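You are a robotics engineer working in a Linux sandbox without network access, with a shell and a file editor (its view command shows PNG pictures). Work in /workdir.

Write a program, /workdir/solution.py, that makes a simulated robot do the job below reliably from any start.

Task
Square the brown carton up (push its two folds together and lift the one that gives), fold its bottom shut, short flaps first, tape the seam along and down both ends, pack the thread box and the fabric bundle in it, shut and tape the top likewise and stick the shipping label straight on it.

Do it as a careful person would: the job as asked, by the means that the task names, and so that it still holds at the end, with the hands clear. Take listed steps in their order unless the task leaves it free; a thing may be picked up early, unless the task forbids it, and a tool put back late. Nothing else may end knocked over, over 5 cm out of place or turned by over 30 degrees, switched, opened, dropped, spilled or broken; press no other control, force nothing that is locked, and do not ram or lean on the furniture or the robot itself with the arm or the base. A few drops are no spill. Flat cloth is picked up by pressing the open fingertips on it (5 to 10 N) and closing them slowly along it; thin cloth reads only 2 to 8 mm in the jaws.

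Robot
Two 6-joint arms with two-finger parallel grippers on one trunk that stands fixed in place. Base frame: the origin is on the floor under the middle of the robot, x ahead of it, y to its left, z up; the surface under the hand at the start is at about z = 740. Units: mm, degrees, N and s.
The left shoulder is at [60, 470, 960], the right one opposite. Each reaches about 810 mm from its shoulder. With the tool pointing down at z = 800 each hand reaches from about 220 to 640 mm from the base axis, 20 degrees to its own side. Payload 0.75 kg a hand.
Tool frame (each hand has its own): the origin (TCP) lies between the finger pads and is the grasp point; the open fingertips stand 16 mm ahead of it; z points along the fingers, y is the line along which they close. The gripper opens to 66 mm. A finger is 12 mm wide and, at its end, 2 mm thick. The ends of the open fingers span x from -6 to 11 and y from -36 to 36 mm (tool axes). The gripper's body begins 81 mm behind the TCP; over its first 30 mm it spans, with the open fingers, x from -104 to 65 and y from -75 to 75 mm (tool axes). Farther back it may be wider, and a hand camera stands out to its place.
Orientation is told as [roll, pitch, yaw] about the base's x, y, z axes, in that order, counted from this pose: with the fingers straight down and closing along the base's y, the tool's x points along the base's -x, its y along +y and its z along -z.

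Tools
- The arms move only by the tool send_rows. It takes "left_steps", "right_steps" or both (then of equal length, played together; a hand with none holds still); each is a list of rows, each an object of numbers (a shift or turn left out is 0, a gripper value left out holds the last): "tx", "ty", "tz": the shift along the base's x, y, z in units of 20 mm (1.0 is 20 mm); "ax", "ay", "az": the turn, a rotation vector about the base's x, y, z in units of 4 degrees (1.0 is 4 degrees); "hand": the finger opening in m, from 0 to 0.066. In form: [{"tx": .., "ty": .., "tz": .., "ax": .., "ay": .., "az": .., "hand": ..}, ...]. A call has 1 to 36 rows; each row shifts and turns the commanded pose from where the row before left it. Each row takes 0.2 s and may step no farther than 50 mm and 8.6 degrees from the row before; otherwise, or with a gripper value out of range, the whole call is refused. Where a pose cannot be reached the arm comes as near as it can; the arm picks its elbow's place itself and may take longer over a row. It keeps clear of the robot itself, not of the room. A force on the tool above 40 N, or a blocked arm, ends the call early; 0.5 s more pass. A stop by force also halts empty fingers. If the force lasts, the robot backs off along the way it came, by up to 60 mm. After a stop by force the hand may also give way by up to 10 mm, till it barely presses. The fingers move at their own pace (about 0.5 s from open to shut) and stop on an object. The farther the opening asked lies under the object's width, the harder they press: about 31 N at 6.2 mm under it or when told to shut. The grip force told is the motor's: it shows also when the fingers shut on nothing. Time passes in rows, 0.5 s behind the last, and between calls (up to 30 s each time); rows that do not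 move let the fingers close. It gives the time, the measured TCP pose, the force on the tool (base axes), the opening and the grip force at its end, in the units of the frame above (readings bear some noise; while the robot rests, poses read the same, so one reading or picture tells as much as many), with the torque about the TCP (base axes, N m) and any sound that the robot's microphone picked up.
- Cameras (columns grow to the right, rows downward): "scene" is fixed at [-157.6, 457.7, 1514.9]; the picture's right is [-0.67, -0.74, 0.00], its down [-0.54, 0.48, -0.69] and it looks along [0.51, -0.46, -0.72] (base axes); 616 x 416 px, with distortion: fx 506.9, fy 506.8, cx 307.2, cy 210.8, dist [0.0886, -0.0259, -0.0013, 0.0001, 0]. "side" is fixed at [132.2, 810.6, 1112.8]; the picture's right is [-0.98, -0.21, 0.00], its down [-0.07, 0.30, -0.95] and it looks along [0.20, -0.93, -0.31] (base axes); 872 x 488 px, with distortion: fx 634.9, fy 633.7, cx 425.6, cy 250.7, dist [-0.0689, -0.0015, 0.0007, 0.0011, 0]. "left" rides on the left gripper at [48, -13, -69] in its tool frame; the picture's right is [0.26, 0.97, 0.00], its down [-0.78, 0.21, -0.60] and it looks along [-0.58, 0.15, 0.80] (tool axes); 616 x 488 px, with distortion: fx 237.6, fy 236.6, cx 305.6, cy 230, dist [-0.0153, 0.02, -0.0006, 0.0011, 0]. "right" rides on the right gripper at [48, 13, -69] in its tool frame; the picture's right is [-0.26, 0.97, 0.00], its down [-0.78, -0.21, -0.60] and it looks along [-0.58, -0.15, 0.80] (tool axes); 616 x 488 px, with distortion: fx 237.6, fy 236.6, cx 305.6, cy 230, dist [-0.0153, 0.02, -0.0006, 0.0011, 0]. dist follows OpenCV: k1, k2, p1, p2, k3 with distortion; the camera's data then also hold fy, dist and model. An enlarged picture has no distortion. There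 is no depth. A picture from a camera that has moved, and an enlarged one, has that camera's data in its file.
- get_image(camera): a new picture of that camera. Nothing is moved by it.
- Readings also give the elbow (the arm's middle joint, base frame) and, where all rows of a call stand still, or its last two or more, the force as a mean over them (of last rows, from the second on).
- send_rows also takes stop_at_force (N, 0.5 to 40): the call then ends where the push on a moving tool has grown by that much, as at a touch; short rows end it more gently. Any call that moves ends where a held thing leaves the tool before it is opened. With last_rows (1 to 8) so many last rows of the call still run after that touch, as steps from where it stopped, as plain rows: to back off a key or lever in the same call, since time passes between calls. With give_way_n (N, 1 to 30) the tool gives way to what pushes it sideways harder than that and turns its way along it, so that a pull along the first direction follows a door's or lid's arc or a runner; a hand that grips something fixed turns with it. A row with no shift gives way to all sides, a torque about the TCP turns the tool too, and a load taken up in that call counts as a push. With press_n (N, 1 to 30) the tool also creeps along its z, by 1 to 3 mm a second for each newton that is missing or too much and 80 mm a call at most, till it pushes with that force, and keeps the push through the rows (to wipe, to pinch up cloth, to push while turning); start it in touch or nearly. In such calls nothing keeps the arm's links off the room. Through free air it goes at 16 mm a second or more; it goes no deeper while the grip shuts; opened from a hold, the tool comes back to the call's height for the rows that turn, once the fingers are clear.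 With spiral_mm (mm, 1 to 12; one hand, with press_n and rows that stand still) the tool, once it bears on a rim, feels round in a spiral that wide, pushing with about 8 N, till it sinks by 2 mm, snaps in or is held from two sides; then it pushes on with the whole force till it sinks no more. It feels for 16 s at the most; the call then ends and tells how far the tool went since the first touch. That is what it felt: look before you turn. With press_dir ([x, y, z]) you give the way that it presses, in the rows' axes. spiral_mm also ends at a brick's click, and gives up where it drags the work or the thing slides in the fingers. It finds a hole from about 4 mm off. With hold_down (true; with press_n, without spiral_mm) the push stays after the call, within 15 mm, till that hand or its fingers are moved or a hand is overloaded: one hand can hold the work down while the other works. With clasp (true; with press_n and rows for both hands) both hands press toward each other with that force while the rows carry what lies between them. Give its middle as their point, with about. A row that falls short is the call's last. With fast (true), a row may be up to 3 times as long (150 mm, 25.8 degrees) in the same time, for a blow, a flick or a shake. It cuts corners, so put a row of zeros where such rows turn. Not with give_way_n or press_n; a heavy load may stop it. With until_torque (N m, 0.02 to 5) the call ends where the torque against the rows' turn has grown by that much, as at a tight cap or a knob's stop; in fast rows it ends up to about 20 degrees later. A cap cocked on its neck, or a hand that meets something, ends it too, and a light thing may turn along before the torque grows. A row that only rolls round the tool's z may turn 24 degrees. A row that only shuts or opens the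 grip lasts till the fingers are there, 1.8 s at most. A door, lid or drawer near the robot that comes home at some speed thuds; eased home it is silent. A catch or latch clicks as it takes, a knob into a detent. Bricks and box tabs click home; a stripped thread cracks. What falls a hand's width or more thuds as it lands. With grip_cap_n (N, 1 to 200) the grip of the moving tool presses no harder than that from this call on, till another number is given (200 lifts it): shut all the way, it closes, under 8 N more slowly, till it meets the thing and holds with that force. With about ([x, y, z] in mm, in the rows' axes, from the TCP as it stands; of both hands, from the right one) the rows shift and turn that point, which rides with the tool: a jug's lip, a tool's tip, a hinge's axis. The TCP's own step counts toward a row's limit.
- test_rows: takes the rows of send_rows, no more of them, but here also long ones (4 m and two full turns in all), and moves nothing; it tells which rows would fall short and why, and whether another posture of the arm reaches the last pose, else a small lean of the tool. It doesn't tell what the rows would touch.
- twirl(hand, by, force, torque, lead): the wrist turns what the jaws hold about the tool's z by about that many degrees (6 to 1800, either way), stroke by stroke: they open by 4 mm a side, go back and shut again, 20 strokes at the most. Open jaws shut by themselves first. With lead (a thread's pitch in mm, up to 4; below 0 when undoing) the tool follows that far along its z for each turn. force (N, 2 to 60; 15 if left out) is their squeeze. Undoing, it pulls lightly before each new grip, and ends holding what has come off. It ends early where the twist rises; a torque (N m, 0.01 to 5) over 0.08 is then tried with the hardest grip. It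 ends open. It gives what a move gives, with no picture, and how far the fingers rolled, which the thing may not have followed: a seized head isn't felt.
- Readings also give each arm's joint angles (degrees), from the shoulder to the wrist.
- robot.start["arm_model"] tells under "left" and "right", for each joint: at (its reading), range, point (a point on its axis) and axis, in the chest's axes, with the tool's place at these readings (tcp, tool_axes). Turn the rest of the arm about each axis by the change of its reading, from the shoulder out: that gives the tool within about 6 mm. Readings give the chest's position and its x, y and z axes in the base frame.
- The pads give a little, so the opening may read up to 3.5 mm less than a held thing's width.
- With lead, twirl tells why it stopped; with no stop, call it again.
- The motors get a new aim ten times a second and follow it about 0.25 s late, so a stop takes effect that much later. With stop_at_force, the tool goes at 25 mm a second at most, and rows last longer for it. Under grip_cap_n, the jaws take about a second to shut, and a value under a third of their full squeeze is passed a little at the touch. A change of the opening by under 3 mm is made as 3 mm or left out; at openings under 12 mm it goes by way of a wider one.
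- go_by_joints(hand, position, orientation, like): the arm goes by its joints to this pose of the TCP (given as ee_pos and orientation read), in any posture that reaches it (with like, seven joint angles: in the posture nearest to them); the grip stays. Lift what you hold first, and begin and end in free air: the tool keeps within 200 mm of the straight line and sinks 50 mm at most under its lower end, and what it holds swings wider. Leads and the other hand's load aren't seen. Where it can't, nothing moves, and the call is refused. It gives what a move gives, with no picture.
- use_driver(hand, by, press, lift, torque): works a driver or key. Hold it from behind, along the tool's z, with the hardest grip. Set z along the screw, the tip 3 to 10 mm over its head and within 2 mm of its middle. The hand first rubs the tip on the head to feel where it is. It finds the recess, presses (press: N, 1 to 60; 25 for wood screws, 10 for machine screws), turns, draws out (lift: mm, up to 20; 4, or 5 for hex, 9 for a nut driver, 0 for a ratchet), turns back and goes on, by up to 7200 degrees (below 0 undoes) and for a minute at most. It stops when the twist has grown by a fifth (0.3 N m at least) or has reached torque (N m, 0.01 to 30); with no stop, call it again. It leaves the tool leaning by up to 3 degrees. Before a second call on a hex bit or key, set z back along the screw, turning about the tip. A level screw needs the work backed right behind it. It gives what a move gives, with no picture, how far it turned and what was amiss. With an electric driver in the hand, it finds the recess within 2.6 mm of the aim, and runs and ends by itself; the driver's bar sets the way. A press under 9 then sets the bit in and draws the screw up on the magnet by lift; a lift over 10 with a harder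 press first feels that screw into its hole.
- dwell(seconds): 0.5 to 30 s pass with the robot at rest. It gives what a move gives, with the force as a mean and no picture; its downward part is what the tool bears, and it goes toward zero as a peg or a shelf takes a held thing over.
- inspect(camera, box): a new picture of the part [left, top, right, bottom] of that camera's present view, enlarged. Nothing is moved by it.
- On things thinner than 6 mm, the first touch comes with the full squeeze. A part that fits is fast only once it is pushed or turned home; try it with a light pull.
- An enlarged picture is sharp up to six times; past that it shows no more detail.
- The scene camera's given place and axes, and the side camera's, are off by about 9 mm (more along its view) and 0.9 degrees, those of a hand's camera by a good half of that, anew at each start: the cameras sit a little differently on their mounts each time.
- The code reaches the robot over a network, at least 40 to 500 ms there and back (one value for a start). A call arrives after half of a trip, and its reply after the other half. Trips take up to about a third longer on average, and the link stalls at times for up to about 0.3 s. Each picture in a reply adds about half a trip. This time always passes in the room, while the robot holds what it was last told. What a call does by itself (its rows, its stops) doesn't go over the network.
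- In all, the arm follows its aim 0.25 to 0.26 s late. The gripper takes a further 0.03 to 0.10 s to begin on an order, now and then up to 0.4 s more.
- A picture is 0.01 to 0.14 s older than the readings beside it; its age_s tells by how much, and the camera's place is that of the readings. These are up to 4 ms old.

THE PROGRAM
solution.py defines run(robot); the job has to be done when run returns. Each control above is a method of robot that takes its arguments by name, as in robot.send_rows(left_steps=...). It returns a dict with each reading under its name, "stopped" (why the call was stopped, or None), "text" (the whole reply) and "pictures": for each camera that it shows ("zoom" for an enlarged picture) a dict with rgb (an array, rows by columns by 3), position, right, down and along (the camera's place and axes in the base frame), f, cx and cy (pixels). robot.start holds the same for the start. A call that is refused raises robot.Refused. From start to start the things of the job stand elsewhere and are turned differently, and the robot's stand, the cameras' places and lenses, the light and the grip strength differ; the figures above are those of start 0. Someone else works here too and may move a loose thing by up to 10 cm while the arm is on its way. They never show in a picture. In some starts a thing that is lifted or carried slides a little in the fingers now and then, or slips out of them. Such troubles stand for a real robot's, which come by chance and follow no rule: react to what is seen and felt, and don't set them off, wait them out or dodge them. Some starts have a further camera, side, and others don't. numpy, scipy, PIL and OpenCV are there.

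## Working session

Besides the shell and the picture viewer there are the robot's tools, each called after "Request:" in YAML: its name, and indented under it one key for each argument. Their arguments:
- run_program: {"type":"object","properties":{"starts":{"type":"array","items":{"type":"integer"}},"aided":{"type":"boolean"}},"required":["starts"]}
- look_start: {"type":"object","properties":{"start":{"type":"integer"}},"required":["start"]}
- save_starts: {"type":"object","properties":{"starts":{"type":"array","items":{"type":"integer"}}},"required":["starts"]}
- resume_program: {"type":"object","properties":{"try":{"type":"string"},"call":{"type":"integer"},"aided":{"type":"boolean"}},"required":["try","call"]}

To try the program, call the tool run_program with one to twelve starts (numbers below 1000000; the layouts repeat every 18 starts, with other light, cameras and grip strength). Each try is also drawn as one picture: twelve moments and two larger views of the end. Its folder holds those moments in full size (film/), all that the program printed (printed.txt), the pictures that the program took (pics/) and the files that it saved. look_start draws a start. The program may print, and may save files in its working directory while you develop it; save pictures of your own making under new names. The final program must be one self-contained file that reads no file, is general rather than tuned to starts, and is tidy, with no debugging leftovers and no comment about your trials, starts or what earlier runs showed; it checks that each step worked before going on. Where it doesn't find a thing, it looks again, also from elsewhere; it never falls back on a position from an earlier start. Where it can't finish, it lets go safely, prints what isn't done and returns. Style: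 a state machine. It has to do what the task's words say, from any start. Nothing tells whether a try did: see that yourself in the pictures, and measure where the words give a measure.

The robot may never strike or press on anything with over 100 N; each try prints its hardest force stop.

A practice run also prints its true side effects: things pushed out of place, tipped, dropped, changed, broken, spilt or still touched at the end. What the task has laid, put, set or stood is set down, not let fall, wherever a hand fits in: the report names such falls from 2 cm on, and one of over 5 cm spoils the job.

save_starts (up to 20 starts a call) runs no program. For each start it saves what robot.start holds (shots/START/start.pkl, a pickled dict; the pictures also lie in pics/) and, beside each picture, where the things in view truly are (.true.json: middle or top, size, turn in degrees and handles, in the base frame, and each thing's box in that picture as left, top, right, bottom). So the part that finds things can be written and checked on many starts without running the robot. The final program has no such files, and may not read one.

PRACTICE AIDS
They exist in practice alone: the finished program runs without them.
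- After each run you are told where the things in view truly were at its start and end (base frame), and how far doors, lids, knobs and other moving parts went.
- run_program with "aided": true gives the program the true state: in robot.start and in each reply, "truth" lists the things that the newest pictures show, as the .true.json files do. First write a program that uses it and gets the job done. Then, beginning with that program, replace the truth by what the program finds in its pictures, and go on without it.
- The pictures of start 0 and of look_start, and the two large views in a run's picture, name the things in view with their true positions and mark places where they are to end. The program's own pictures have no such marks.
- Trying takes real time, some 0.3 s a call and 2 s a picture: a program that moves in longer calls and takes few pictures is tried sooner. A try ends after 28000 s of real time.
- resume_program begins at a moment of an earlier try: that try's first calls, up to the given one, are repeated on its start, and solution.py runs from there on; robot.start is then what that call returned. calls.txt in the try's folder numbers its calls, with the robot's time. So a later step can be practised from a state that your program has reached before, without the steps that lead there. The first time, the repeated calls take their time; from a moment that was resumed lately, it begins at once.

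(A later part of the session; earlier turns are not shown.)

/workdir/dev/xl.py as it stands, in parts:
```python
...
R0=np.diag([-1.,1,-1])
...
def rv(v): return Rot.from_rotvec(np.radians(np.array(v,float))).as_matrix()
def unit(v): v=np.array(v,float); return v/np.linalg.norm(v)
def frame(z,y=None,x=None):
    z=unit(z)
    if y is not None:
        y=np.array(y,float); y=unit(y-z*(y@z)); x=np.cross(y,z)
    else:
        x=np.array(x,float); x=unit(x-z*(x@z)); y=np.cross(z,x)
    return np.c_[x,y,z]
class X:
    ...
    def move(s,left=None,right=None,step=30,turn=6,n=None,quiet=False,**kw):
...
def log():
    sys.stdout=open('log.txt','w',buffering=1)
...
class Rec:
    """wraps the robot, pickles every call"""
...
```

View /tmp/a.png

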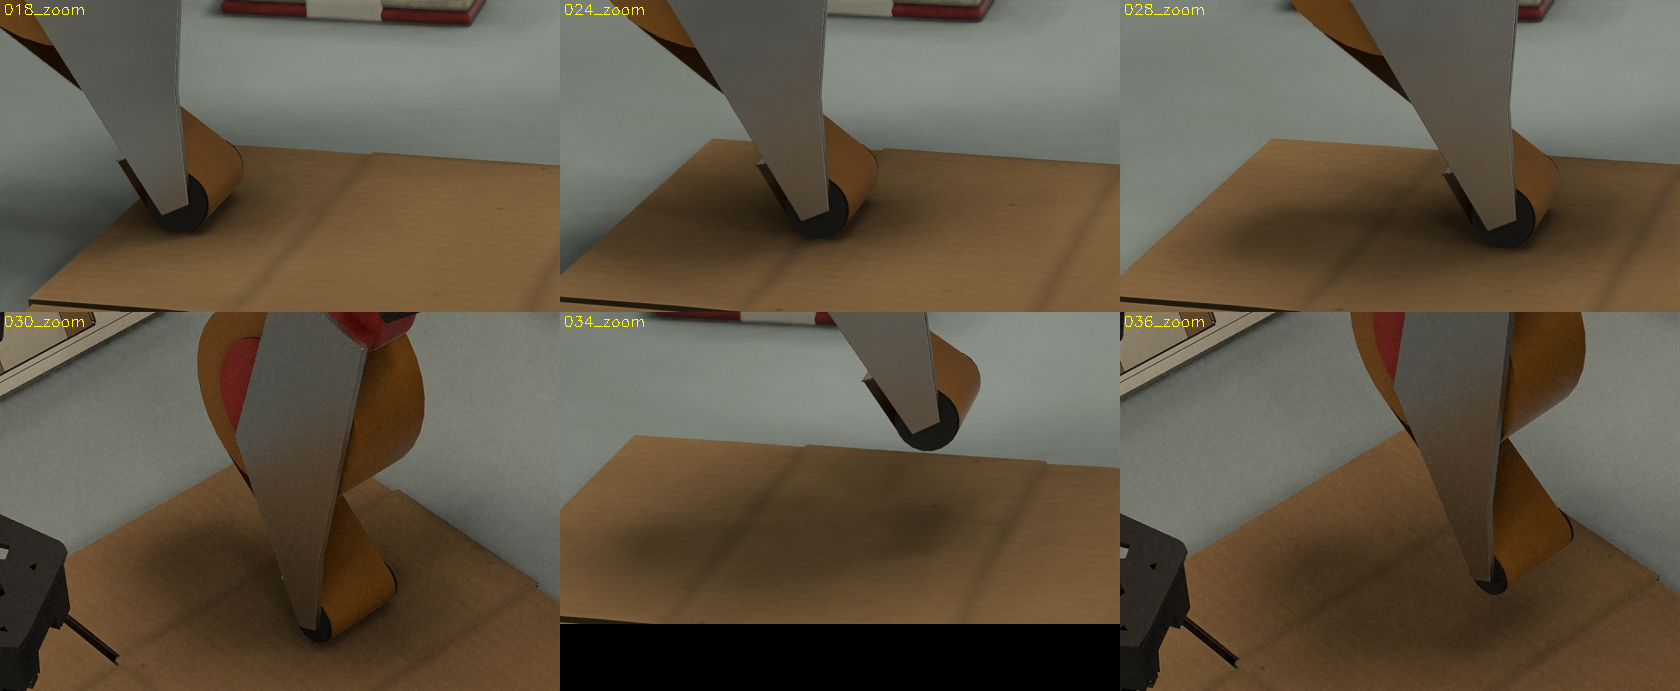

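```bash
cd /workdir; ls; ls runs; cat dev/xl.py; cat solution.py
```

```text
dev
pics
runs
shots
solution.py
start0
tl.py
002_start0
003_start0
004_start0
005_start0
006_start0
007_start0
008_start0
009_start0
010_start0
011_start0
012_start0
013_start0
014_start0
015_start0
"""exploration helpers (dev only)"""
import numpy as np, cv2, json
from scipy.spatial.transform import Rotation as Rot
np.set_printoptions(precision=1,suppress=True,linewidth=160)
R0=np.diag([-1.,1,-1])
def rpy2R(o): return Rot.from_euler('xyz',o,degrees=True).as_matrix()@R0
def R2rpy(R): return Rot.from_matrix(R@R0).as_euler('xyz',degrees=True)
def rv(v): return Rot.from_rotvec(np.radians(np.array(v,float))).as_matrix()
def unit(v): v=np.array(v,float); return v/np.linalg.norm(v)
def frame(z,y=None,x=None):
    z=unit(z)
    if y is not None:
        y=np.array(y,float); y=unit(y-z*(y@z)); x=np.cross(y,z)
    else:
        x=np.array(x,float); x=unit(x-z*(x@z)); y=np.cross(z,x)
    return np.c_[x,y,z]
class X:
    def __init__(s,robot,cmd=None):
        s.r=robot; s.last=robot.start
        s.cmd={h:[np.array(s.last[h+'_ee_pos'],float),rpy2R(s.last[h+'_orientation'])] for h in('left','right')}
        if cmd: s.cmd=cmd
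    def pose(s,h): return np.array(s.last[h+'_ee_pos'],float),rpy2R(s.last[h+'_orientation'])
    def show(s,tag=''):
        o=s.last
        for h in('left','right'):
            print(tag,h[0],'t',o.get('t'),'p',o[h+'_ee_pos'],'cmd',s.cmd[h][0],'o',o[h+'_orientation'],R2rpy(s.cmd[h][1]),'F',o[h+'_ft_force'],'g',o[h+'_grip_width'],o[h+'_grasp_force'],o['stopped'] or '')
    def rows(s,h,p,R,n,hand=None):
        p0,Ra=s.cmd[h]
        p=p0 if p is None else np.array(p,float); R=Ra if R is None else R
        d=(p-p0)/n/20; w=np.degrees(Rot.from_matrix(R@Ra.T).as_rotvec())/n/4
        row=dict(tx=d[0],ty=d[1],tz=d[2],ax=w[0],ay=w[1],az=w[2])
        row={k:float(v) for k,v in row.items()}
        if hand is not None: row['hand']=hand/1000
        s.cmd[h]=[p,R]
        return [dict(row) for _ in range(n)]
    def need(s,h,p,R,step,turn):
        p0,Ra=s.cmd[h]
        a=0 if p is None else np.linalg.norm(np.array(p)-p0)/step
        b=0 if R is None else np.degrees(Rot.from_matrix(R@Ra.T).magnitude())/turn
        return max(1,int(np.ceil(max(a,b))))
    def move(s,left=None,right=None,step=30,turn=6,n=None,quiet=False,**kw):
        t={h:(tuple(v)+(None,None))[:3] for h,v in(('left',left),('right',right)) if v is not None}
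        n=n or max(s.need(h,v[0],v[1],step,turn) for h,v in t.items())
        rows={h:s.rows(h,v[0],v[1],n,v[2]) for h,v in t.items()}
        for i in range(0,n,36):
            s.last=s.r.send_rows(**{h+'_steps':v[i:i+36] for h,v in rows.items()},**kw)
            if s.last['stopped']: break
        if not quiet: s.show()
        return s.last
    def truth(s,cam='scene',names=None):
        o=s.r.get_image(camera=cam)
        for t in o.get('truth',[]):
            if names is None or any(n in t['name'] for n in names):
                print('   T',t['name'].replace('brown carton','C'),{k:v for k,v in t.items() if k in('centre','top','yaw','tilt','now','pivot')})
        return o
def project(pic,P):
    d=np.atleast_2d(np.array(P,float))-pic['position']
    u=d@pic['right']/(d@pic['along']); v=d@pic['down']/(d@pic['along'])
    if 'dist' in pic:
        k1,k2,p1,p2,k3=pic['dist']; r2=u*u+v*v; g=1+k1*r2+k2*r2*r2+k3*r2**3
        u,v=u*g+2*p1*u*v+p2*(r2+2*u*u), v*g+p1*(r2+2*v*v)+2*p2*u*v
    return np.c_[pic['f']*u+pic['cx'],pic.get('fy',pic['f'])*v+pic['cy']]
def zoom(robot,cam,P,size):
    pic=robot.start['pictures'].get(cam) if cam in('scene','side') else None
    pic=pic or robot.get_image(camera=cam)['pictures'][cam]
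    c=project(pic,P)[0]; s=size*pic['f']/((np.array(P)-pic['position'])@pic['along'])
    H,W=pic['rgb'].shape[:2]; sx=s*W/H
    return robot.inspect(camera=cam,box=[int(max(0,c[0]-sx/2)),int(max(0,c[1]-s/2)),int(min(W,c[0]+sx/2)),int(min(H,c[1]+s/2))])
import sys
def log():
    sys.stdout=open('log.txt','w',buffering=1)
def tip2tcp(tip,R): return np.array(tip,float)-16*R[:,2]
def brief(o,tag=''):
    s=tag
    for t in o.get('truth',[]):
        n=t['name']
        if n=='brown carton': s+=f" C{t['centre']} yaw{t['yaw']} tilt{t['tilt']}"
        elif n.startswith('brown carton') and 'now' in t: s+=' '+''.join(w[0] for w in n.split()[2:])+('K' if 'back' in n else '')+f"={t['now']:.0f}"
    print(s)
import pickle
class Rec:
    """wraps the robot, pickles every call"""
    def __init__(s,r):
        s._r=r; s.start=r.start; s.Refused=r.Refused; s._f=open('calls.pkl','wb'); s._n=0
        s._put('start',{},r.start)
    def _put(s,name,kw,o):
        c={k:v for k,v in o.items() if k!='pictures'}
        c['pictures']={k:{a:b for a,b in p.items() if a!='rgb'} for k,p in o.get('pictures',{}).items()}
        pickle.dump((name,kw,c),s._f); s._f.flush()
    def __getattr__(s,name):
        def f(**kw):
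            o=getattr(s._r,name)(**kw); s._n+=1; s._put(name,kw,o); return o
        return f
def load(d):
    out=[]; f=open(d+'/calls.pkl','rb')
    while True:
        try: out.append(pickle.load(f))
        except EOFError: return out
def _show(s,tag=''):
    o=s.last; t=f"{tag}#{getattr(s.r,'_n','')}"
    for h in('left','right'):
        p=np.array(o[h+'_ee_pos'])
        t+=f" {h[0]} {np.round(p).astype(int)} e{np.round(p-s.cmd[h][0]).astype(int)} F{np.round(o[h+'_ft_force']).astype(int)} g{o[h+'_grip_width']:.0f}"
    print(' '.join(t.split()),o['stopped'] or '',[ (k,v) for k,v in o.items() if 'reach' in k or 'sound' in k or 'heard' in k] or '')
X.show=_show
def _rel(s,left=None,right=None,n=None,step=10,**kw):
    """relative move: (shift, rotvec deg, hand)"""
    t={}
    for h,v in(('left',left),('right',right)):
        if v is None: continue
        v=(tuple(v)+(None,None))[:3]
        t[h]=(s.cmd[h][0]+np.array(v[0] if v[0] is not None else [0,0,0.]), rv(v[1])@s.cmd[h][1] if v[1] is not None else None, v[2])
    return s.move(**t,n=n,step=step,**kw)
X.rel=_rel
def _sync(s,h=None):
    for k in([h] if h else('left','right')): s.cmd[k]=list(s.pose(k))
X.sync=_sync
def loadpic(f):
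    p=json.load(open(f[:-4]+'.json'))
    for k in('position','right','down','along','dist'):
        if k in p: p[k]=np.array(p[k],float)
    p['rgb']=cv2.imread(f)[:,:,::-1].copy(); return p
def rectify(pic,o,ex,ey,xr,yr,res=0.4,grid=20):
    xs=np.arange(xr[0],xr[1],res); ys=np.arange(yr[1],yr[0],-res)
    Xg,Yg=np.meshgrid(xs,ys); P=np.array(o)+Xg[...,None]*np.array(ex)+Yg[...,None]*np.array(ey)
    uv=project(pic,P.reshape(-1,3)).reshape(Xg.shape+(2,)).astype(np.float32)
    im=cv2.remap(pic['rgb'][:,:,::-1].copy(),uv[...,0],uv[...,1],cv2.INTER_CUBIC)
    if grid:
        ov=im.copy()
        for v in range(int(np.ceil(xr[0]/grid)*grid),int(xr[1]),grid):
            c=int((v-xr[0])/res); cv2.line(ov,(c,0),(c,im.shape[0]),(255,255,0),1); cv2.putText(im,str(v),(c+1,10),0,0.35,(0,255,255),1)
        for v in range(int(np.ceil(yr[0]/grid)*grid),int(yr[1]),grid):
            c=int((yr[1]-v)/res); cv2.line(ov,(0,c),(im.shape[1],c),(255,255,0),1); cv2.putText(im,str(v),(1,c-1),0,0.35,(0,255,255),1)
        im=cv2.addWeighted(im,0.75,ov,0.25,0)
    return im
import sys; sys.path.insert(0,'/workdir/dev')
from xl import *; from kin import *
import time
def gunframe(psi,yaw=0):
    return rv([0,0,yaw])@rv([0,psi,0])@np.array([[0,0,-1],[1,0,0],[0,-1,0.]]).T
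ROLLER=np.array([141.5,-50.5,0])
def run(robot):
    log(); robot=Rec(robot); t0=time.time()
    x=X(robot); print(x.last['right_grasp_force'])
    Tg=rv([0,-35,0])@R0; pg=np.array([-57,-17,3.])
    def at(P,psi):
        G=gunframe(psi); return (np.array(P)+G@(pg-ROLLER),G@Tg)
    x.rel(left=([0,0,60],),right=([0,0,60],)); x.move(left=([260,200,1000],))
    x.move(right=at([440,-150,850],-10),step=15,turn=5); print(x.last['right_joint angles'])
    x.truth('side',['gun'])
    x.move(right=at([440,-150,745],-10),step=8)
    zoom(robot,'side',[420,-150,780],120)
    x.truth('side',['gun'])
    x.rel(right=([0,0,0],),n=8,press_n=10,press_dir=[0,0,-1])
    x.rel(right=([-60,0,0],),n=12,press_n=10,press_dir=[0,0,-1])
    zoom(robot,'side',[400,-150,780],120)
    x.rel(right=([-50,0,0],),n=12,press_n=10,press_dir=[0,0,-1])
    zoom(robot,'side',[400,-150,780],120); zoom(robot,'scene',[400,-150,780],200)
    x.truth('side',['gun'])
    x.rel(right=([0,0,70],),step=8)
    zoom(robot,'side',[370,-150,780],120); zoom(robot,'scene',[400,-150,780],200)
    print(time.time()-t0)
```

```bash
cd /workdir; cat dev/kin.py; cat dev/mont.py; cat shots/0/pics/000_scene.true.json | head -c 6000
```

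```text
import numpy as np
from scipy.spatial.transform import Rotation as Rot
def Rx(a): c,s=np.cos(a),np.sin(a); return np.array([[1,0,0],[0,c,-s],[0,s,c]])
def Ry(a): c,s=np.cos(a),np.sin(a); return np.array([[c,0,s],[0,1,0],[-s,0,c]])
def Rz(a): c,s=np.cos(a),np.sin(a); return np.array([[c,-s,0],[s,c,0],[0,0,1]])
SG={'left':-1.,'right':1.}
TOOL=np.array([[0,0,1.],[0,1,0],[-1,0,0]])  # link frame (x along) -> tool axes
LIM=np.array([[-175,175],[-104,70],[2,178],[-175,175],[-105,126],[-175,175.]])
def q6(o,h):
    q=o[h+'_joint angles']; return np.array(q[:2]+q[3:],float)
def fk(h,q,full=False):
    s=SG[h]; a=np.radians(q)
    p0=np.array([60,-s*470,960.])
    A=Rz(s*a[0]); B=A@Ry(a[1]); e=p0+B@[60,0,300]
    C=B@Ry(a[2]-np.pi/2); w=e+C@[300,0,0]
    D=C@Rx(s*a[3]); E=D@Ry(a[4]); F=E@Rx(s*a[5])
    p=w+F@[199.7,0,0]; R=F@TOOL
    if not full: return p,R
    ax=[s*A[:,2],A[:,1],A[:,1],s*C[:,0],D[:,1],s*E[:,0]]; pt=[p0,p0,e,w,w,w]
    J=np.array([np.r_[np.cross(a_,p-b_)/1000,a_] for a_,b_ in zip(ax,pt)]).T
    return p,R,J,e,w
def ik(h,p,R,near=None):
    s=SG[h]; F=R@TOOL.T; w=np.array(p)-199.7*F[:,0]-[60,-s*470,960.]
    yaw=np.arctan2(w[1],w[0]); r=np.hypot(w[0],w[1]); d=np.hypot(r,w[2]); L=np.hypot(60,300)
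    c=(L*L+d*d-300**2)/(2*L*d)
    if abs(c)>1: return None
    up=np.arctan2(w[2],r)+np.arccos(c)
    a1=np.pi/2-up-np.arctan2(60,300)
    e=L*np.array([np.cos(up),np.sin(up)]); pitch=-np.arctan2(w[2]-e[1],r-e[0])
    a2=pitch-a1+np.pi/2
    M=(Rz(yaw)@Ry(pitch)).T@F
    a4=np.arccos(np.clip(M[0,0],-1,1)); a3=np.arctan2(M[1,0],-M[2,0]); a5=np.arctan2(M[0,1],M[0,2])
    wrap=lambda x:(x+180)%360-180
    qa=np.degrees([s*yaw,a1,a2,s*a3,a4,s*a5]); qb=qa.copy(); qb[3]=wrap(qa[3]+180); qb[4]=-qa[4]; qb[5]=wrap(qa[5]+180)
    if near is None: return qa
    return qa if np.abs(qa-near).sum()<=np.abs(qb-near).sum() else qb
#!/usr/bin/env python3
"""mont.py out cols width files..."""
import sys,cv2,numpy as np,os
def mont(files,cols,w,out='/tmp/a.png'):
    ims=[]
    for f in files:
        im=cv2.imread(f) if isinstance(f,str) else f
        im=cv2.resize(im,(w,int(im.shape[0]*w/im.shape[1])),interpolation=cv2.INTER_AREA if w<im.shape[1] else cv2.INTER_CUBIC)
        if isinstance(f,str): cv2.putText(im,os.path.basename(f)[:-4],(3,14),0,0.5,(0,255,255),1)
        ims.append(im)
    rows=[]
    for i in range(0,len(ims),cols):
        r=ims[i:i+cols]; h=max(x.shape[0] for x in r)
        r=[cv2.copyMakeBorder(x,0,h-x.shape[0],0,0,0) for x in r]
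        r=np.hstack(r); r=cv2.copyMakeBorder(r,0,0,0,cols*w-r.shape[1],0); rows.append(r)
    cv2.imwrite(out,np.vstack(rows))
if __name__=='__main__':
    mont(sys.argv[3:],int(sys.argv[1]),int(sys.argv[2]))
{"time_s": 0.0, "things": [{"name": "brown carton", "centre": [345.0, 10.0, 742.0], "size": [210.0, 101.0, 4.0], "yaw": -90.0, "tilt": 0, "foot_top_z": [740.0, 743.0], "box": [245, 237, 338, 281]}, {"name": "thread box", "centre": [261.0, 295.0, 762.0], "size": [125.0, 52.0, 44.0], "yaw": -78.0, "tilt": 0, "foot_top_z": [740.0, 784.0], "box": [164, 303, 245, 390]}, {"name": "brown carton inside", "top": [300.0, 10.0, 818.0], "size": [198.0, 138.0], "yaw": -90.0}, {"name": "fabric bundle", "centre": [465.0, -490.0, 759.0], "size": [130.0, 54.0, 38.0], "yaw": 2.0, "tilt": 0, "foot_top_z": [740.0, 778.0], "box": [390, 89, 445, 129]}, {"name": "shipping label", "centre": [485.0, 275.0, 815.0], "size": [76.0, 114.0, 0.0], "yaw": -90.0, "tilt": 0, "foot_top_z": [814.0, 816.0], "box": [119, 213, 177, 271]}, {"name": "label feeder", "centre": [511.0, 275.0, 777.0], "size": [120.0, 118.0, 75.0], "yaw": -90.0, "tilt": 0, "foot_top_z": [740.0, 815.0], "box": [105, 202, 184, 291]}, {"name": "brown carton back wall", "centre": [345.0, -140.0, 751.0], "moves": "turns", "axis": [-1.0, 0.0, 0.0], "pivot": [345.0, -245.0, 749.0], "now": 178.0, "shut_open": [90.0, 0.0], "box": [302, 166, 405, 237]}, {"name": "brown carton back bottom flap", "centre": [256.0, -140.0, 751.0], "handles": [[226.0, -174.0, 751.0]], "moves": "turns", "axis": [0.0, -1.0, 0.0], "pivot": [294.0, -140.0, 751.0], "now": 0.0, "shut_open": [90.0, 0.0], "box": [338, 189, 432, 258]}, {"name": "brown carton back top flap", "centre": [434.0, -140.0, 751.0], "handles": [[464.0, -140.0, 751.0]], "moves": "turns", "axis":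 [0.0, 1.0, 0.0], "pivot": [396.0, -140.0, 751.0], "now": 0.0, "shut_open": [90.0, 0.0], "box": [280, 150, 369, 208]}, {"name": "brown carton left top flap", "centre": [430.0, 40.0, 748.0], "handles": [[460.0, 40.0, 748.0]], "moves": "turns", "axis": [0.0, 1.0, -0.03], "pivot": [392.0, 40.0, 748.0], "now": 0.0, "shut_open": [90.0, 0.0], "box": [225, 192, 302, 248]}, {"name": "brown carton front bottom flap", "centre": [256.0, 10.0, 742.0], "handles": [[226.0, 44.0, 742.0]], "moves": "turns", "axis": [0.0, 1.0, 0.0], "pivot": [294.0, 10.0, 742.0], "now": 0.0, "shut_open": [90.0, 0.0], "box": [280, 237, 364, 303]}, {"name": "brown carton left wall", "centre": [345.0, 40.0, 748.0], "moves": "turns", "axis": [-1.0, 0.0, 0.0], "pivot": [345.0, -35.0, 749.0], "now": 2.0, "shut_open": [90.0, 0.0], "box": [246, 211, 335, 278]}, {"name": "brown carton front top flap", "centre": [434.0, 10.0, 742.0], "handles": [[464.0, 10.0, 742.0]], "moves": "turns", "axis": [0.0, -1.0, 0.0], "pivot": [396.0, 10.0, 742.0], "now": 0.0, "shut_open": [90.0, 0.0], "box": [224, 192, 302, 248]}, {"name": "brown carton left bottom flap", "centre": [260.0, 40.0, 748.0], "handles": [[230.0, 16.0, 749.0]], "moves": "turns", "axis": [0.0, -1.0, 0.03], "pivot": [298.0, 40.0, 748.0], "now": 0.0, "shut_open": [90.0, 0.0], "box": [278, 236, 361, 302]}, {"name": "red tape gun", "centre": [374.0, -366.0, 769.0], "size": [307.0, 125.0, 58.0], "yaw": 10.0, "tilt": 0, "foot_top_z": [740.0, 798.0], "handles": [[285.0, -399.0, 769.0]], "box": [368, 98, 481, 171]}, {"name": "leaflet", "centre": [704.0, -65.0, 873.0], "size": [420.0, 193.0, 265.0], "yaw": -90.0, "tilt": 0, "foot_top_z": [740.0, 1005.0], "box": [129, -2, 317, 200]}]}
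```

View /workdir/start0/pics/000_scene.png

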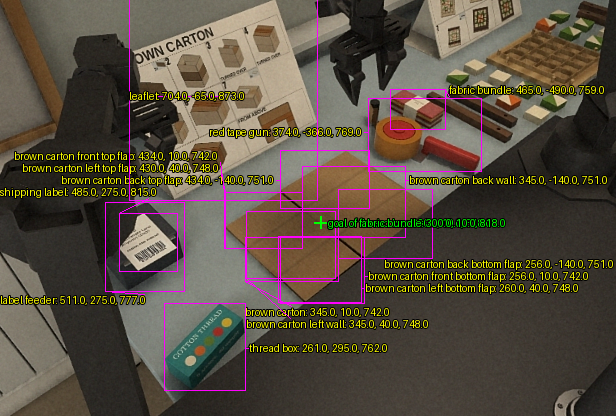

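View /workdir/start0/pics/000_side.png

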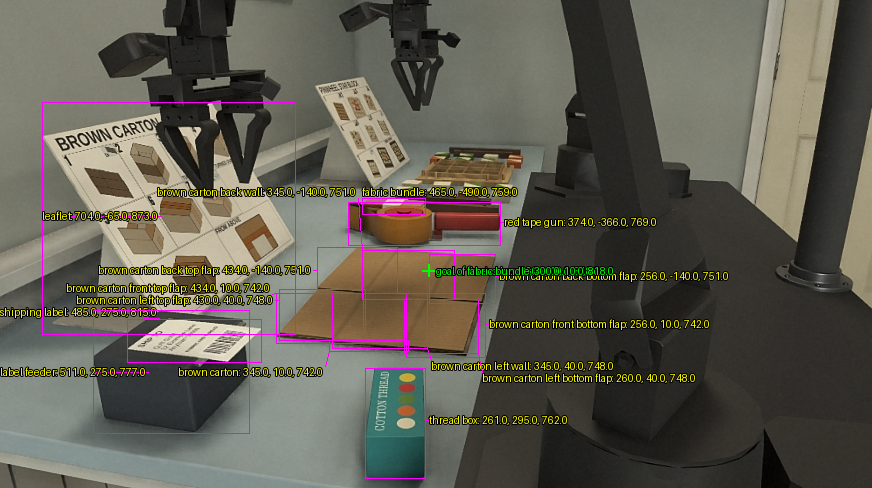

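```bash
cd /workdir; ls runs/015_start0/pics runs/015_start0; cat runs/015_start0/log.txt; python3 dev/mont.py 3 520 runs/015_start0/pics/*zoom*.png
```

```text
runs/015_start0:
calls.pkl
calls.txt
film
film.png
log.txt
pics
printed.txt
solution.py

runs/015_start0/pics:
015_side.json
015_side.png
017_side.json
017_side.png
018_zoom.json
018_zoom.png
019_side.json
019_side.png
023_side.json
023_side.png
024_zoom.json
024_zoom.png
027_side.json
027_side.png
028_zoom.json
028_zoom.png
029_scene.json
029_scene.png
030_zoom.json
030_zoom.png
031_side.json
031_side.png
033_side.json
033_side.png
034_zoom.json
034_zoom.png
035_scene.json
035_scene.png
036_zoom.json
036_zoom.png
31.0
#1 l [256 89 799] e[ -5 8 -24] F[ 0 1 -8] g66 r [ 326 -392 1012] e[ 3 1 -1] F[ 1 0 -12] g22  
#2 l [257 200 981] e[ -3 0 -19] F[ 0 -2 -7] g66 r [ 327 -392 1014] e[3 1 0] F[ 1 1 -11] g22  
#3 l [258 201 983] e[ -2 1 -17] F[ 2 -4 -5] g66 r [ 442 -155 1055] e[ 4 -2 3] F[-5 -5 -2] g22  
[23.8, 8.8, 0.0, 94.4, 52.7, 57.9, 87.0]
   T red tape gun {'centre': [467.0, -153.0, 1002.0], 'yaw': 9.0, 'tilt': 91}
#5 l [258 200 984] e[ -2 0 -16] F[ 4 -5 -4] g66 r [ 444 -153 961] e[ 5 0 15] F[3 0 7] g22  
   T red tape gun {'centre': [469.0, -151.0, 910.0], 'yaw': 14.0, 'tilt': 92}
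#9 l [258 200 985] e[ -2 0 -15] F[ 4 -5 -3] g66 r [ 445 -152 961] e[ 6 1 15] F[ 3 0 11] g22  
#10 l [258 200 985] e[ -2 0 -15] F[ 4 -4 -4] g66 r [ 390 -152 961] e[11 2 14] F[11 4 11] g22  
#13 l [258 200 986] e[ -2 0 -14] F[ 3 -3 -3] g66 r [ 339 -151 961] e[11 2 15] F[11 3 11] g22  
   T red tape gun {'centre': [365.0, -149.0, 911.0], 'yaw': 11.0, 'tilt': 92}
#19 l [258 200 986] e[ -2 0 -14] F[ 3 -2 -1] g66 r [ 331 -154 1001] e[ 2 -2 -15] F[ -1 1 -14] g22  
71.54160475730896
```

View /tmp/a.png

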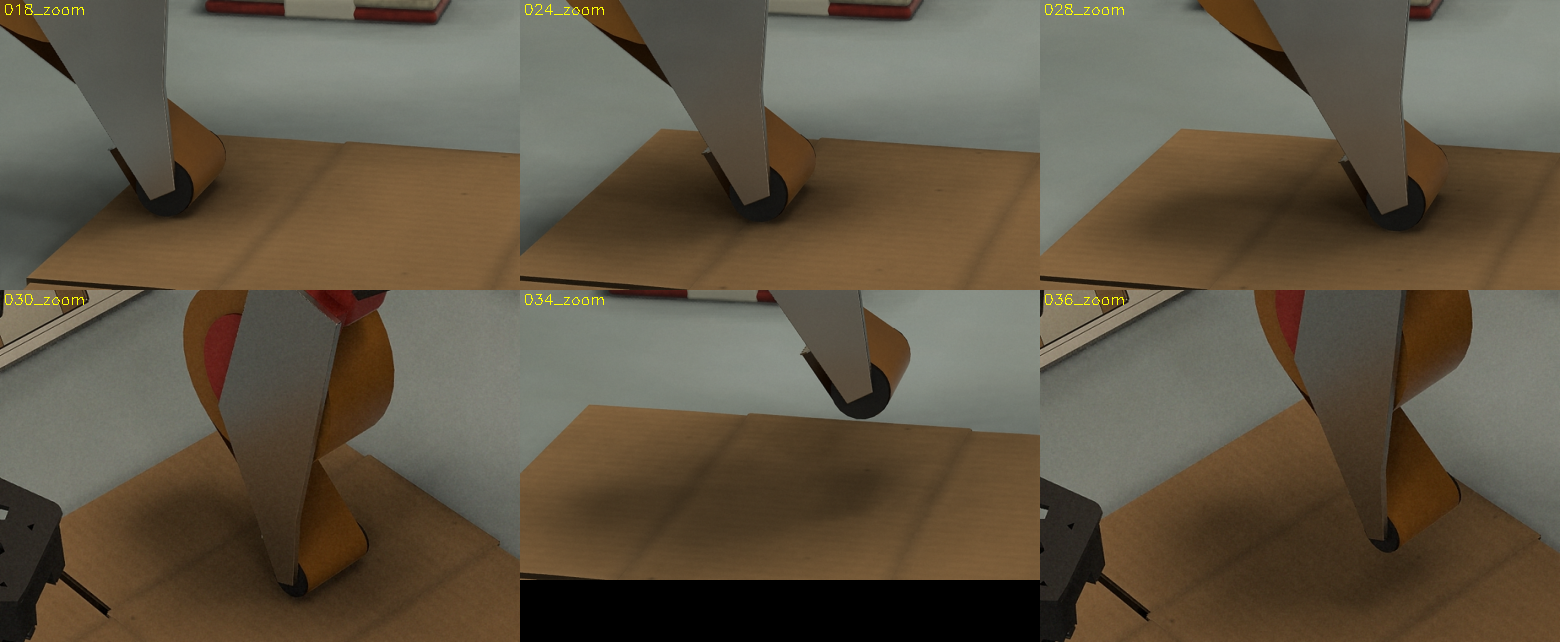

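```bash
cd /workdir; cat > solution.py <<'EOF'
import sys; sys.path.insert(0,'/workdir/dev')
from xl import *; from kin import *
import time
def run(robot):
    log(); robot=Rec(robot); t0=time.time()
    x=X(robot); rng=np.random.default_rng(1)
    C=np.array([345,-65,742.])
    def rnd(h,look):
        s=1 if h=='left' else -1
        while True:
            if look:
                p=np.array([rng.uniform(270,430),-65+s*rng.uniform(20,230),rng.uniform(880,1020)])
                d=unit(C+rng.normal(0,25,3)-p)
                a=rng.uniform(-1.6,1.6)
                F=frame(d,x=[-np.cos(a),-np.sin(a),0])
                R=F@rv([0,22,0])
            else:
                p=np.array([rng.uniform(280,430),s*rng.uniform(300,420)-30,rng.uniform(950,1050)])
                R=rv(rng.normal(0,18,3))@R0
            q=ik(h,p,R)
            if q is None or q[4]<25 or (q<LIM[:,0]+5).any() or (q>LIM[:,1]-5).any() or abs(q[5])>150 or abs(q[3])>110: continue
            if R[2,2]>-0.35: continue
            return p,R
    x.move(left=rnd('left',0),right=rnd('right',0))
    for h,o in(('left','right'),('right','left')):
        for i in range(12):
            x.move(**{h:rnd(h,1),o:rnd(o,0)},step=rng.uniform(15,40),turn=7)
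            robot.get_image(camera=h)
            if i%3==0:
                robot.dwell(seconds=3)
                for k in range(3):
                    x.rel(**{a:(rng.normal(0,6,3),rng.normal(0,2,3)) for a in(h,o)},n=2)
        x.move(left=rnd('left',0),right=rnd('right',0))
    print(time.time()-t0)
EOF
```

```text
(no output)
```

Request:
run_program:
  starts: [0,18,36]
  aided: true

```text
start 0: the program ran to its end; ended at 129 s after 83 calls; force stops 0; side effects: none; picture: runs/016_start0/film.png
truly, at the start (base frame, mm): brown carton middle [345.0, 10.0, 742.0], turned -90.0 degrees; thread box middle [261.0, 295.0, 762.0], turned -78.0 degrees; brown carton inside top [300.0, 10.0, 818.0], turned -90.0 degrees; fabric bundle middle [465.0, -490.0, 759.0], turned 2.0 degrees; shipping label middle [485.0, 275.0, 815.0], turned -90.0 degrees; label feeder middle [511.0, 275.0, 777.0], turned -90.0 degrees; brown carton back wall middle [345.0, -140.0, 751.0], turned to 178.0 degrees (shut 90.0, open 0.0); brown carton back bottom flap middle [256.0, -140.0, 751.0], turned to 0.0 degrees (shut 90.0, open 0.0); brown carton back top flap middle [434.0, -140.0, 751.0], turned to 0.0 degrees (shut 90.0, open 0.0); brown carton left top flap middle [430.0, 40.0, 748.0], turned to 0.0 degrees (shut 90.0, open 0.0); brown carton front bottom flap middle [256.0, 10.0, 742.0], turned to 0.0 degrees (shut 90.0, open 0.0); brown carton left wall middle [345.0, 40.0, 748.0], turned to 2.0 degrees (shut 90.0, open 0.0); brown carton front top flap middle [434.0, 10.0, 742.0], turned to 0.0 degrees (shut 90.0, open 0.0); brown carton left bottom flap middle [260.0, 40.0, 748.0], turned to 0.0 degrees (shut 90.0, open 0.0); red tape gun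 middle [374.0, -366.0, 769.0], turned 10.0 degrees; leaflet middle [704.0, -65.0, 873.0], turned -90.0 degrees
truly, at the end (base frame, mm): brown carton middle [345.0, 10.0, 742.0], turned -90.0 degrees; thread box middle [261.0, 295.0, 762.0], turned -78.0 degrees; brown carton inside top [300.0, 10.0, 818.0], turned -90.0 degrees; fabric bundle middle [465.0, -490.0, 759.0], turned 2.0 degrees; shipping label middle [485.0, 275.0, 815.0], turned -90.0 degrees; red tape gun middle [374.0, -366.0, 769.0], turned 10.0 degrees; long border strip middle [365.0, -570.0, 750.0], turned -1.0 degrees; label feeder middle [511.0, 275.0, 777.0], turned -90.0 degrees; short border strip middle [365.0, -630.0, 750.0], turned -1.0 degrees; half-square tile middle [410.0, -700.0, 750.0], turned -93.0 degrees; half-square tile middle [330.0, -700.0, 750.0], turned -5.0 degrees; half-square tile middle [490.0, -700.0, 750.0], turned -85.0 degrees; brown carton back top flap middle [434.0, -140.0, 751.0], turned to 0.0 degrees (shut 90.0, open 0.0); plain tile middle [250.0, -700.0, 750.0], turned 0.0 degrees; brown carton back wall middle [345.0, -140.0, 751.0], turned to 178.0 degrees (shut 90.0, open 0.0); brown carton left wall middle [345.0, 40.0, 748.0], turned to 2.0 degrees (shut 90.0, open 0.0)
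truly, parts that move: brown carton back wall turns from 90 (shut) to 0 (open) degrees: 178 at the start, 178 to 178 on the way, 178 at the end; brown carton back bottom flap turns from 90 (shut) to 0 (open) degrees: 0 at the start, 0 to 0 on the way, 0 at the end; brown carton back top flap turns from 90 (shut) to 0 (open) degrees: 0 at the start, 0 to 0 on the way, 0 at the end; brown carton left top flap turns from 90 (shut) to 0 (open) degrees: 0 at the start, 0 to 0 on the way, 0 at the end; brown carton front bottom flap turns from 90 (shut) to 0 (open) degrees: 0 at the start, 0 to 0 on the way, 0 at the end; brown carton left wall turns from 90 (shut) to 0 (open) degrees: 2 at the start, 2 to 2 on the way, 2 at the end; brown carton front top flap turns from 90 (shut) to 0 (open) degrees: 0 at the start, 0 to 0 on the way, 0 at the end; brown carton left bottom flap turns from 90 (shut) to 0 (open) degrees: 0 at the start, 0 to 0 on the way, 0 at the end

start 18: the program ran to its end; ended at 130 s after 83 calls; force stops 0; side effects: none; picture: runs/016_start18/film.png
truly, at the start (base frame, mm): brown carton middle [345.0, 10.0, 742.0], turned -90.0 degrees; thread box middle [261.0, 295.0, 762.0], turned -78.0 degrees; brown carton inside top [300.0, 10.0, 818.0], turned -90.0 degrees; fabric bundle middle [465.0, -490.0, 759.0], turned 2.0 degrees; shipping label middle [485.0, 275.0, 815.0], turned -90.0 degrees; brown carton back wall middle [345.0, -140.0, 751.0], turned to 178.0 degrees (shut 90.0, open 0.0); brown carton right wall middle [345.0, -170.0, 744.0], turned to 2.0 degrees (shut 90.0, open 0.0); brown carton back bottom flap middle [256.0, -140.0, 751.0], turned to 0.0 degrees (shut 90.0, open 0.0); brown carton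 right bottom flap middle [260.0, -170.0, 744.0], turned to -0.0 degrees (shut 90.0, open 0.0); brown carton back top flap middle [434.0, -140.0, 751.0], turned to 0.0 degrees (shut 90.0, open 0.0); brown carton right top flap middle [430.0, -170.0, 744.0], turned to -0.0 degrees (shut 90.0, open 0.0); label feeder middle [511.0, 275.0, 777.0], turned -90.0 degrees; brown carton front bottom flap middle [256.0, 10.0, 742.0], turned to 0.0 degrees (shut 90.0, open 0.0); brown carton left wall middle [345.0, 40.0, 748.0], turned to 2.0 degrees (shut 90.0, open 0.0); brown carton front top flap middle [434.0, 10.0, 742.0], turned to 0.0 degrees (shut 90.0, open 0.0); brown carton left bottom flap middle [260.0, 40.0, 748.0], turned to 0.0 degrees (shut 90.0, open 0.0)
truly, at the end (base frame, mm): brown carton middle [345.0, 10.0, 742.0], turned -90.0 degrees; thread box middle [261.0, 295.0, 762.0], turned -78.0 degrees; brown carton inside top [300.0, 10.0, 818.0], turned -90.0 degrees; fabric bundle middle [465.0, -490.0, 759.0], turned 2.0 degrees; shipping label middle [485.0, 275.0, 815.0], turned -90.0 degrees; red tape gun middle [374.0, -366.0, 769.0], turned 10.0 degrees; long border strip middle [365.0, -570.0, 750.0], turned -1.0 degrees; label feeder middle [511.0, 275.0, 777.0], turned -90.0 degrees; short border strip middle [365.0, -630.0, 750.0], turned -1.0 degrees; half-square tile middle [410.0, -700.0, 750.0], turned -93.0 degrees; half-square tile middle [330.0, -700.0, 750.0], turned -5.0 degrees; half-square tile middle [490.0, -700.0, 750.0], turned -85.0 degrees; brown carton right top flap middle [430.0, -170.0, 744.0], turned to -0.0 degrees (shut 90.0, open 0.0); brown carton right wall middle [345.0, -170.0, 744.0], turned to 2.0 degrees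 (shut 90.0, open 0.0); brown carton back top flap middle [434.0, -140.0, 751.0], turned to 0.0 degrees (shut 90.0, open 0.0); plain tile middle [250.0, -700.0, 750.0], turned 0.0 degrees
truly, parts that move: brown carton back wall turns from 90 (shut) to 0 (open) degrees: 178 at the start, 178 to 178 on the way, 178 at the end; brown carton right wall turns from 90 (shut) to 0 (open) degrees: 2 at the start, 2 to 2 on the way, 2 at the end; brown carton back bottom flap turns from 90 (shut) to 0 (open) degrees: 0 at the start, 0 to 0 on the way, 0 at the end; brown carton right bottom flap turns from 90 (shut) to 0 (open) degrees: -0 at the start, -0 to -0 on the way, -0 at the end; brown carton back top flap turns from 90 (shut) to 0 (open) degrees: 0 at the start, 0 to 0 on the way, 0 at the end; brown carton right top flap turns from 90 (shut) to 0 (open) degrees: -0 at the start, -0 to -0 on the way, -0 at the end; brown carton front bottom flap turns from 90 (shut) to 0 (open) degrees: 0 at the start, 0 to 0 on the way, 0 at the end; brown carton left wall turns from 90 (shut) to 0 (open) degrees: 2 at the start, 2 to 2 on the way, 2 at the end

start 36: the program ran to its end; ended at 172 s after 83 calls; force stops 0; side effects: none; picture: runs/016_start36/film.png
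truly, at the start (base frame, mm): brown carton middle [345.0, 10.0, 742.0], turned -90.0 degrees; thread box middle [261.0, 295.0, 762.0], turned -78.0 degrees; brown carton inside top [300.0, 10.0, 818.0], turned -90.0 degrees; fabric bundle middle [465.0, -490.0, 759.0], turned 2.0 degrees; shipping label middle [485.0, 275.0, 815.0], turned -90.0 degrees; brown carton back wall middle [345.0, -140.0, 751.0], turned to 178.0 degrees (shut 90.0, open 0.0); brown carton back bottom flap middle [256.0, -140.0, 751.0], turned to 0.0 degrees (shut 90.0, open 0.0); label feeder middle [511.0, 275.0, 777.0], turned -90.0 degrees; brown carton back top flap middle [434.0, -140.0, 751.0], turned to 0.0 degrees (shut 90.0, open 0.0); brown carton left wall middle [345.0, 40.0, 748.0], turned to 2.0 degrees (shut 90.0, open 0.0); brown carton left top flap middle [430.0, 40.0, 748.0], turned to 0.0 degrees (shut 90.0, open 0.0); brown carton left bottom flap middle [260.0, 40.0, 748.0], turned to 0.0 degrees (shut 90.0, open 0.0); brown carton front bottom flap middle [256.0, 10.0, 742.0], turned to 0.0 degrees (shut 90.0, open 0.0); brown carton front top flap middle [434.0, 10.0, 742.0], turned to 0.0 degrees (shut 90.0, open 0.0); red tape gun middle [374.0, -366.0, 769.0], turned 10.0 degrees; leaflet middle [704.0, -65.0, 873.0], turned -90.0 degrees
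truly, at the end (base frame, mm): brown carton middle [345.0, 10.0, 742.0], turned -90.0 degrees; thread box middle [261.0, 295.0, 762.0], turned -78.0 degrees; brown carton inside top [300.0, 10.0, 818.0], turned -90.0 degrees; fabric bundle middle [465.0, -490.0, 759.0], turned 2.0 degrees; shipping label middle [485.0, 275.0, 815.0], turned -90.0 degrees; red tape gun middle [374.0, -366.0, 769.0], turned 10.0 degrees; long border strip middle [365.0, -570.0, 750.0], turned -1.0 degrees; label feeder middle [511.0, 275.0, 777.0], turned -90.0 degrees; short border strip middle [365.0, -630.0, 750.0], turned -1.0 degrees; half-square tile middle [410.0, -700.0, 750.0], turned -93.0 degrees; half-square tile middle [330.0, -700.0, 750.0], turned -5.0 degrees; half-square tile middle [490.0, -700.0, 750.0], turned -85.0 degrees; plain tile middle [250.0, -700.0, 750.0], turned 0.0 degrees; brown carton back top flap middle [434.0, -140.0, 751.0], turned to 0.0 degrees (shut 90.0, open 0.0); brown carton back wall middle [345.0, -140.0, 751.0], turned to 178.0 degrees (shut 90.0, open 0.0); brown carton left wall middle [345.0, 40.0, 748.0], turned to 2.0 degrees (shut 90.0, open 0.0)
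truly, parts that move: brown carton back wall turns from 90 (shut) to 0 (open) degrees: 178 at the start, 178 to 178 on the way, 178 at the end; brown carton back bottom flap turns from 90 (shut) to 0 (open) degrees: 0 at the start, 0 to 0 on the way, 0 at the end; brown carton back top flap turns from 90 (shut) to 0 (open) degrees: 0 at the start, 0 to 0 on the way, 0 at the end; brown carton left wall turns from 90 (shut) to 0 (open) degrees: 2 at the start, 2 to 2 on the way, 2 at the end; brown carton left top flap turns from 90 (shut) to 0 (open) degrees: 0 at the start, 0 to 0 on the way, 0 at the end; brown carton left bottom flap turns from 90 (shut) to 0 (open) degrees: 0 at the start, 0 to 0 on the way, 0 at the end; brown carton front bottom flap turns from 90 (shut) to 0 (open) degrees: 0 at the start, 0 to 0 on the way, 0 at the end; brown carton front top flap turns from 90 (shut) to 0 (open) degrees: 0 at the start, 0 to 0 on the way, 0 at the end
```

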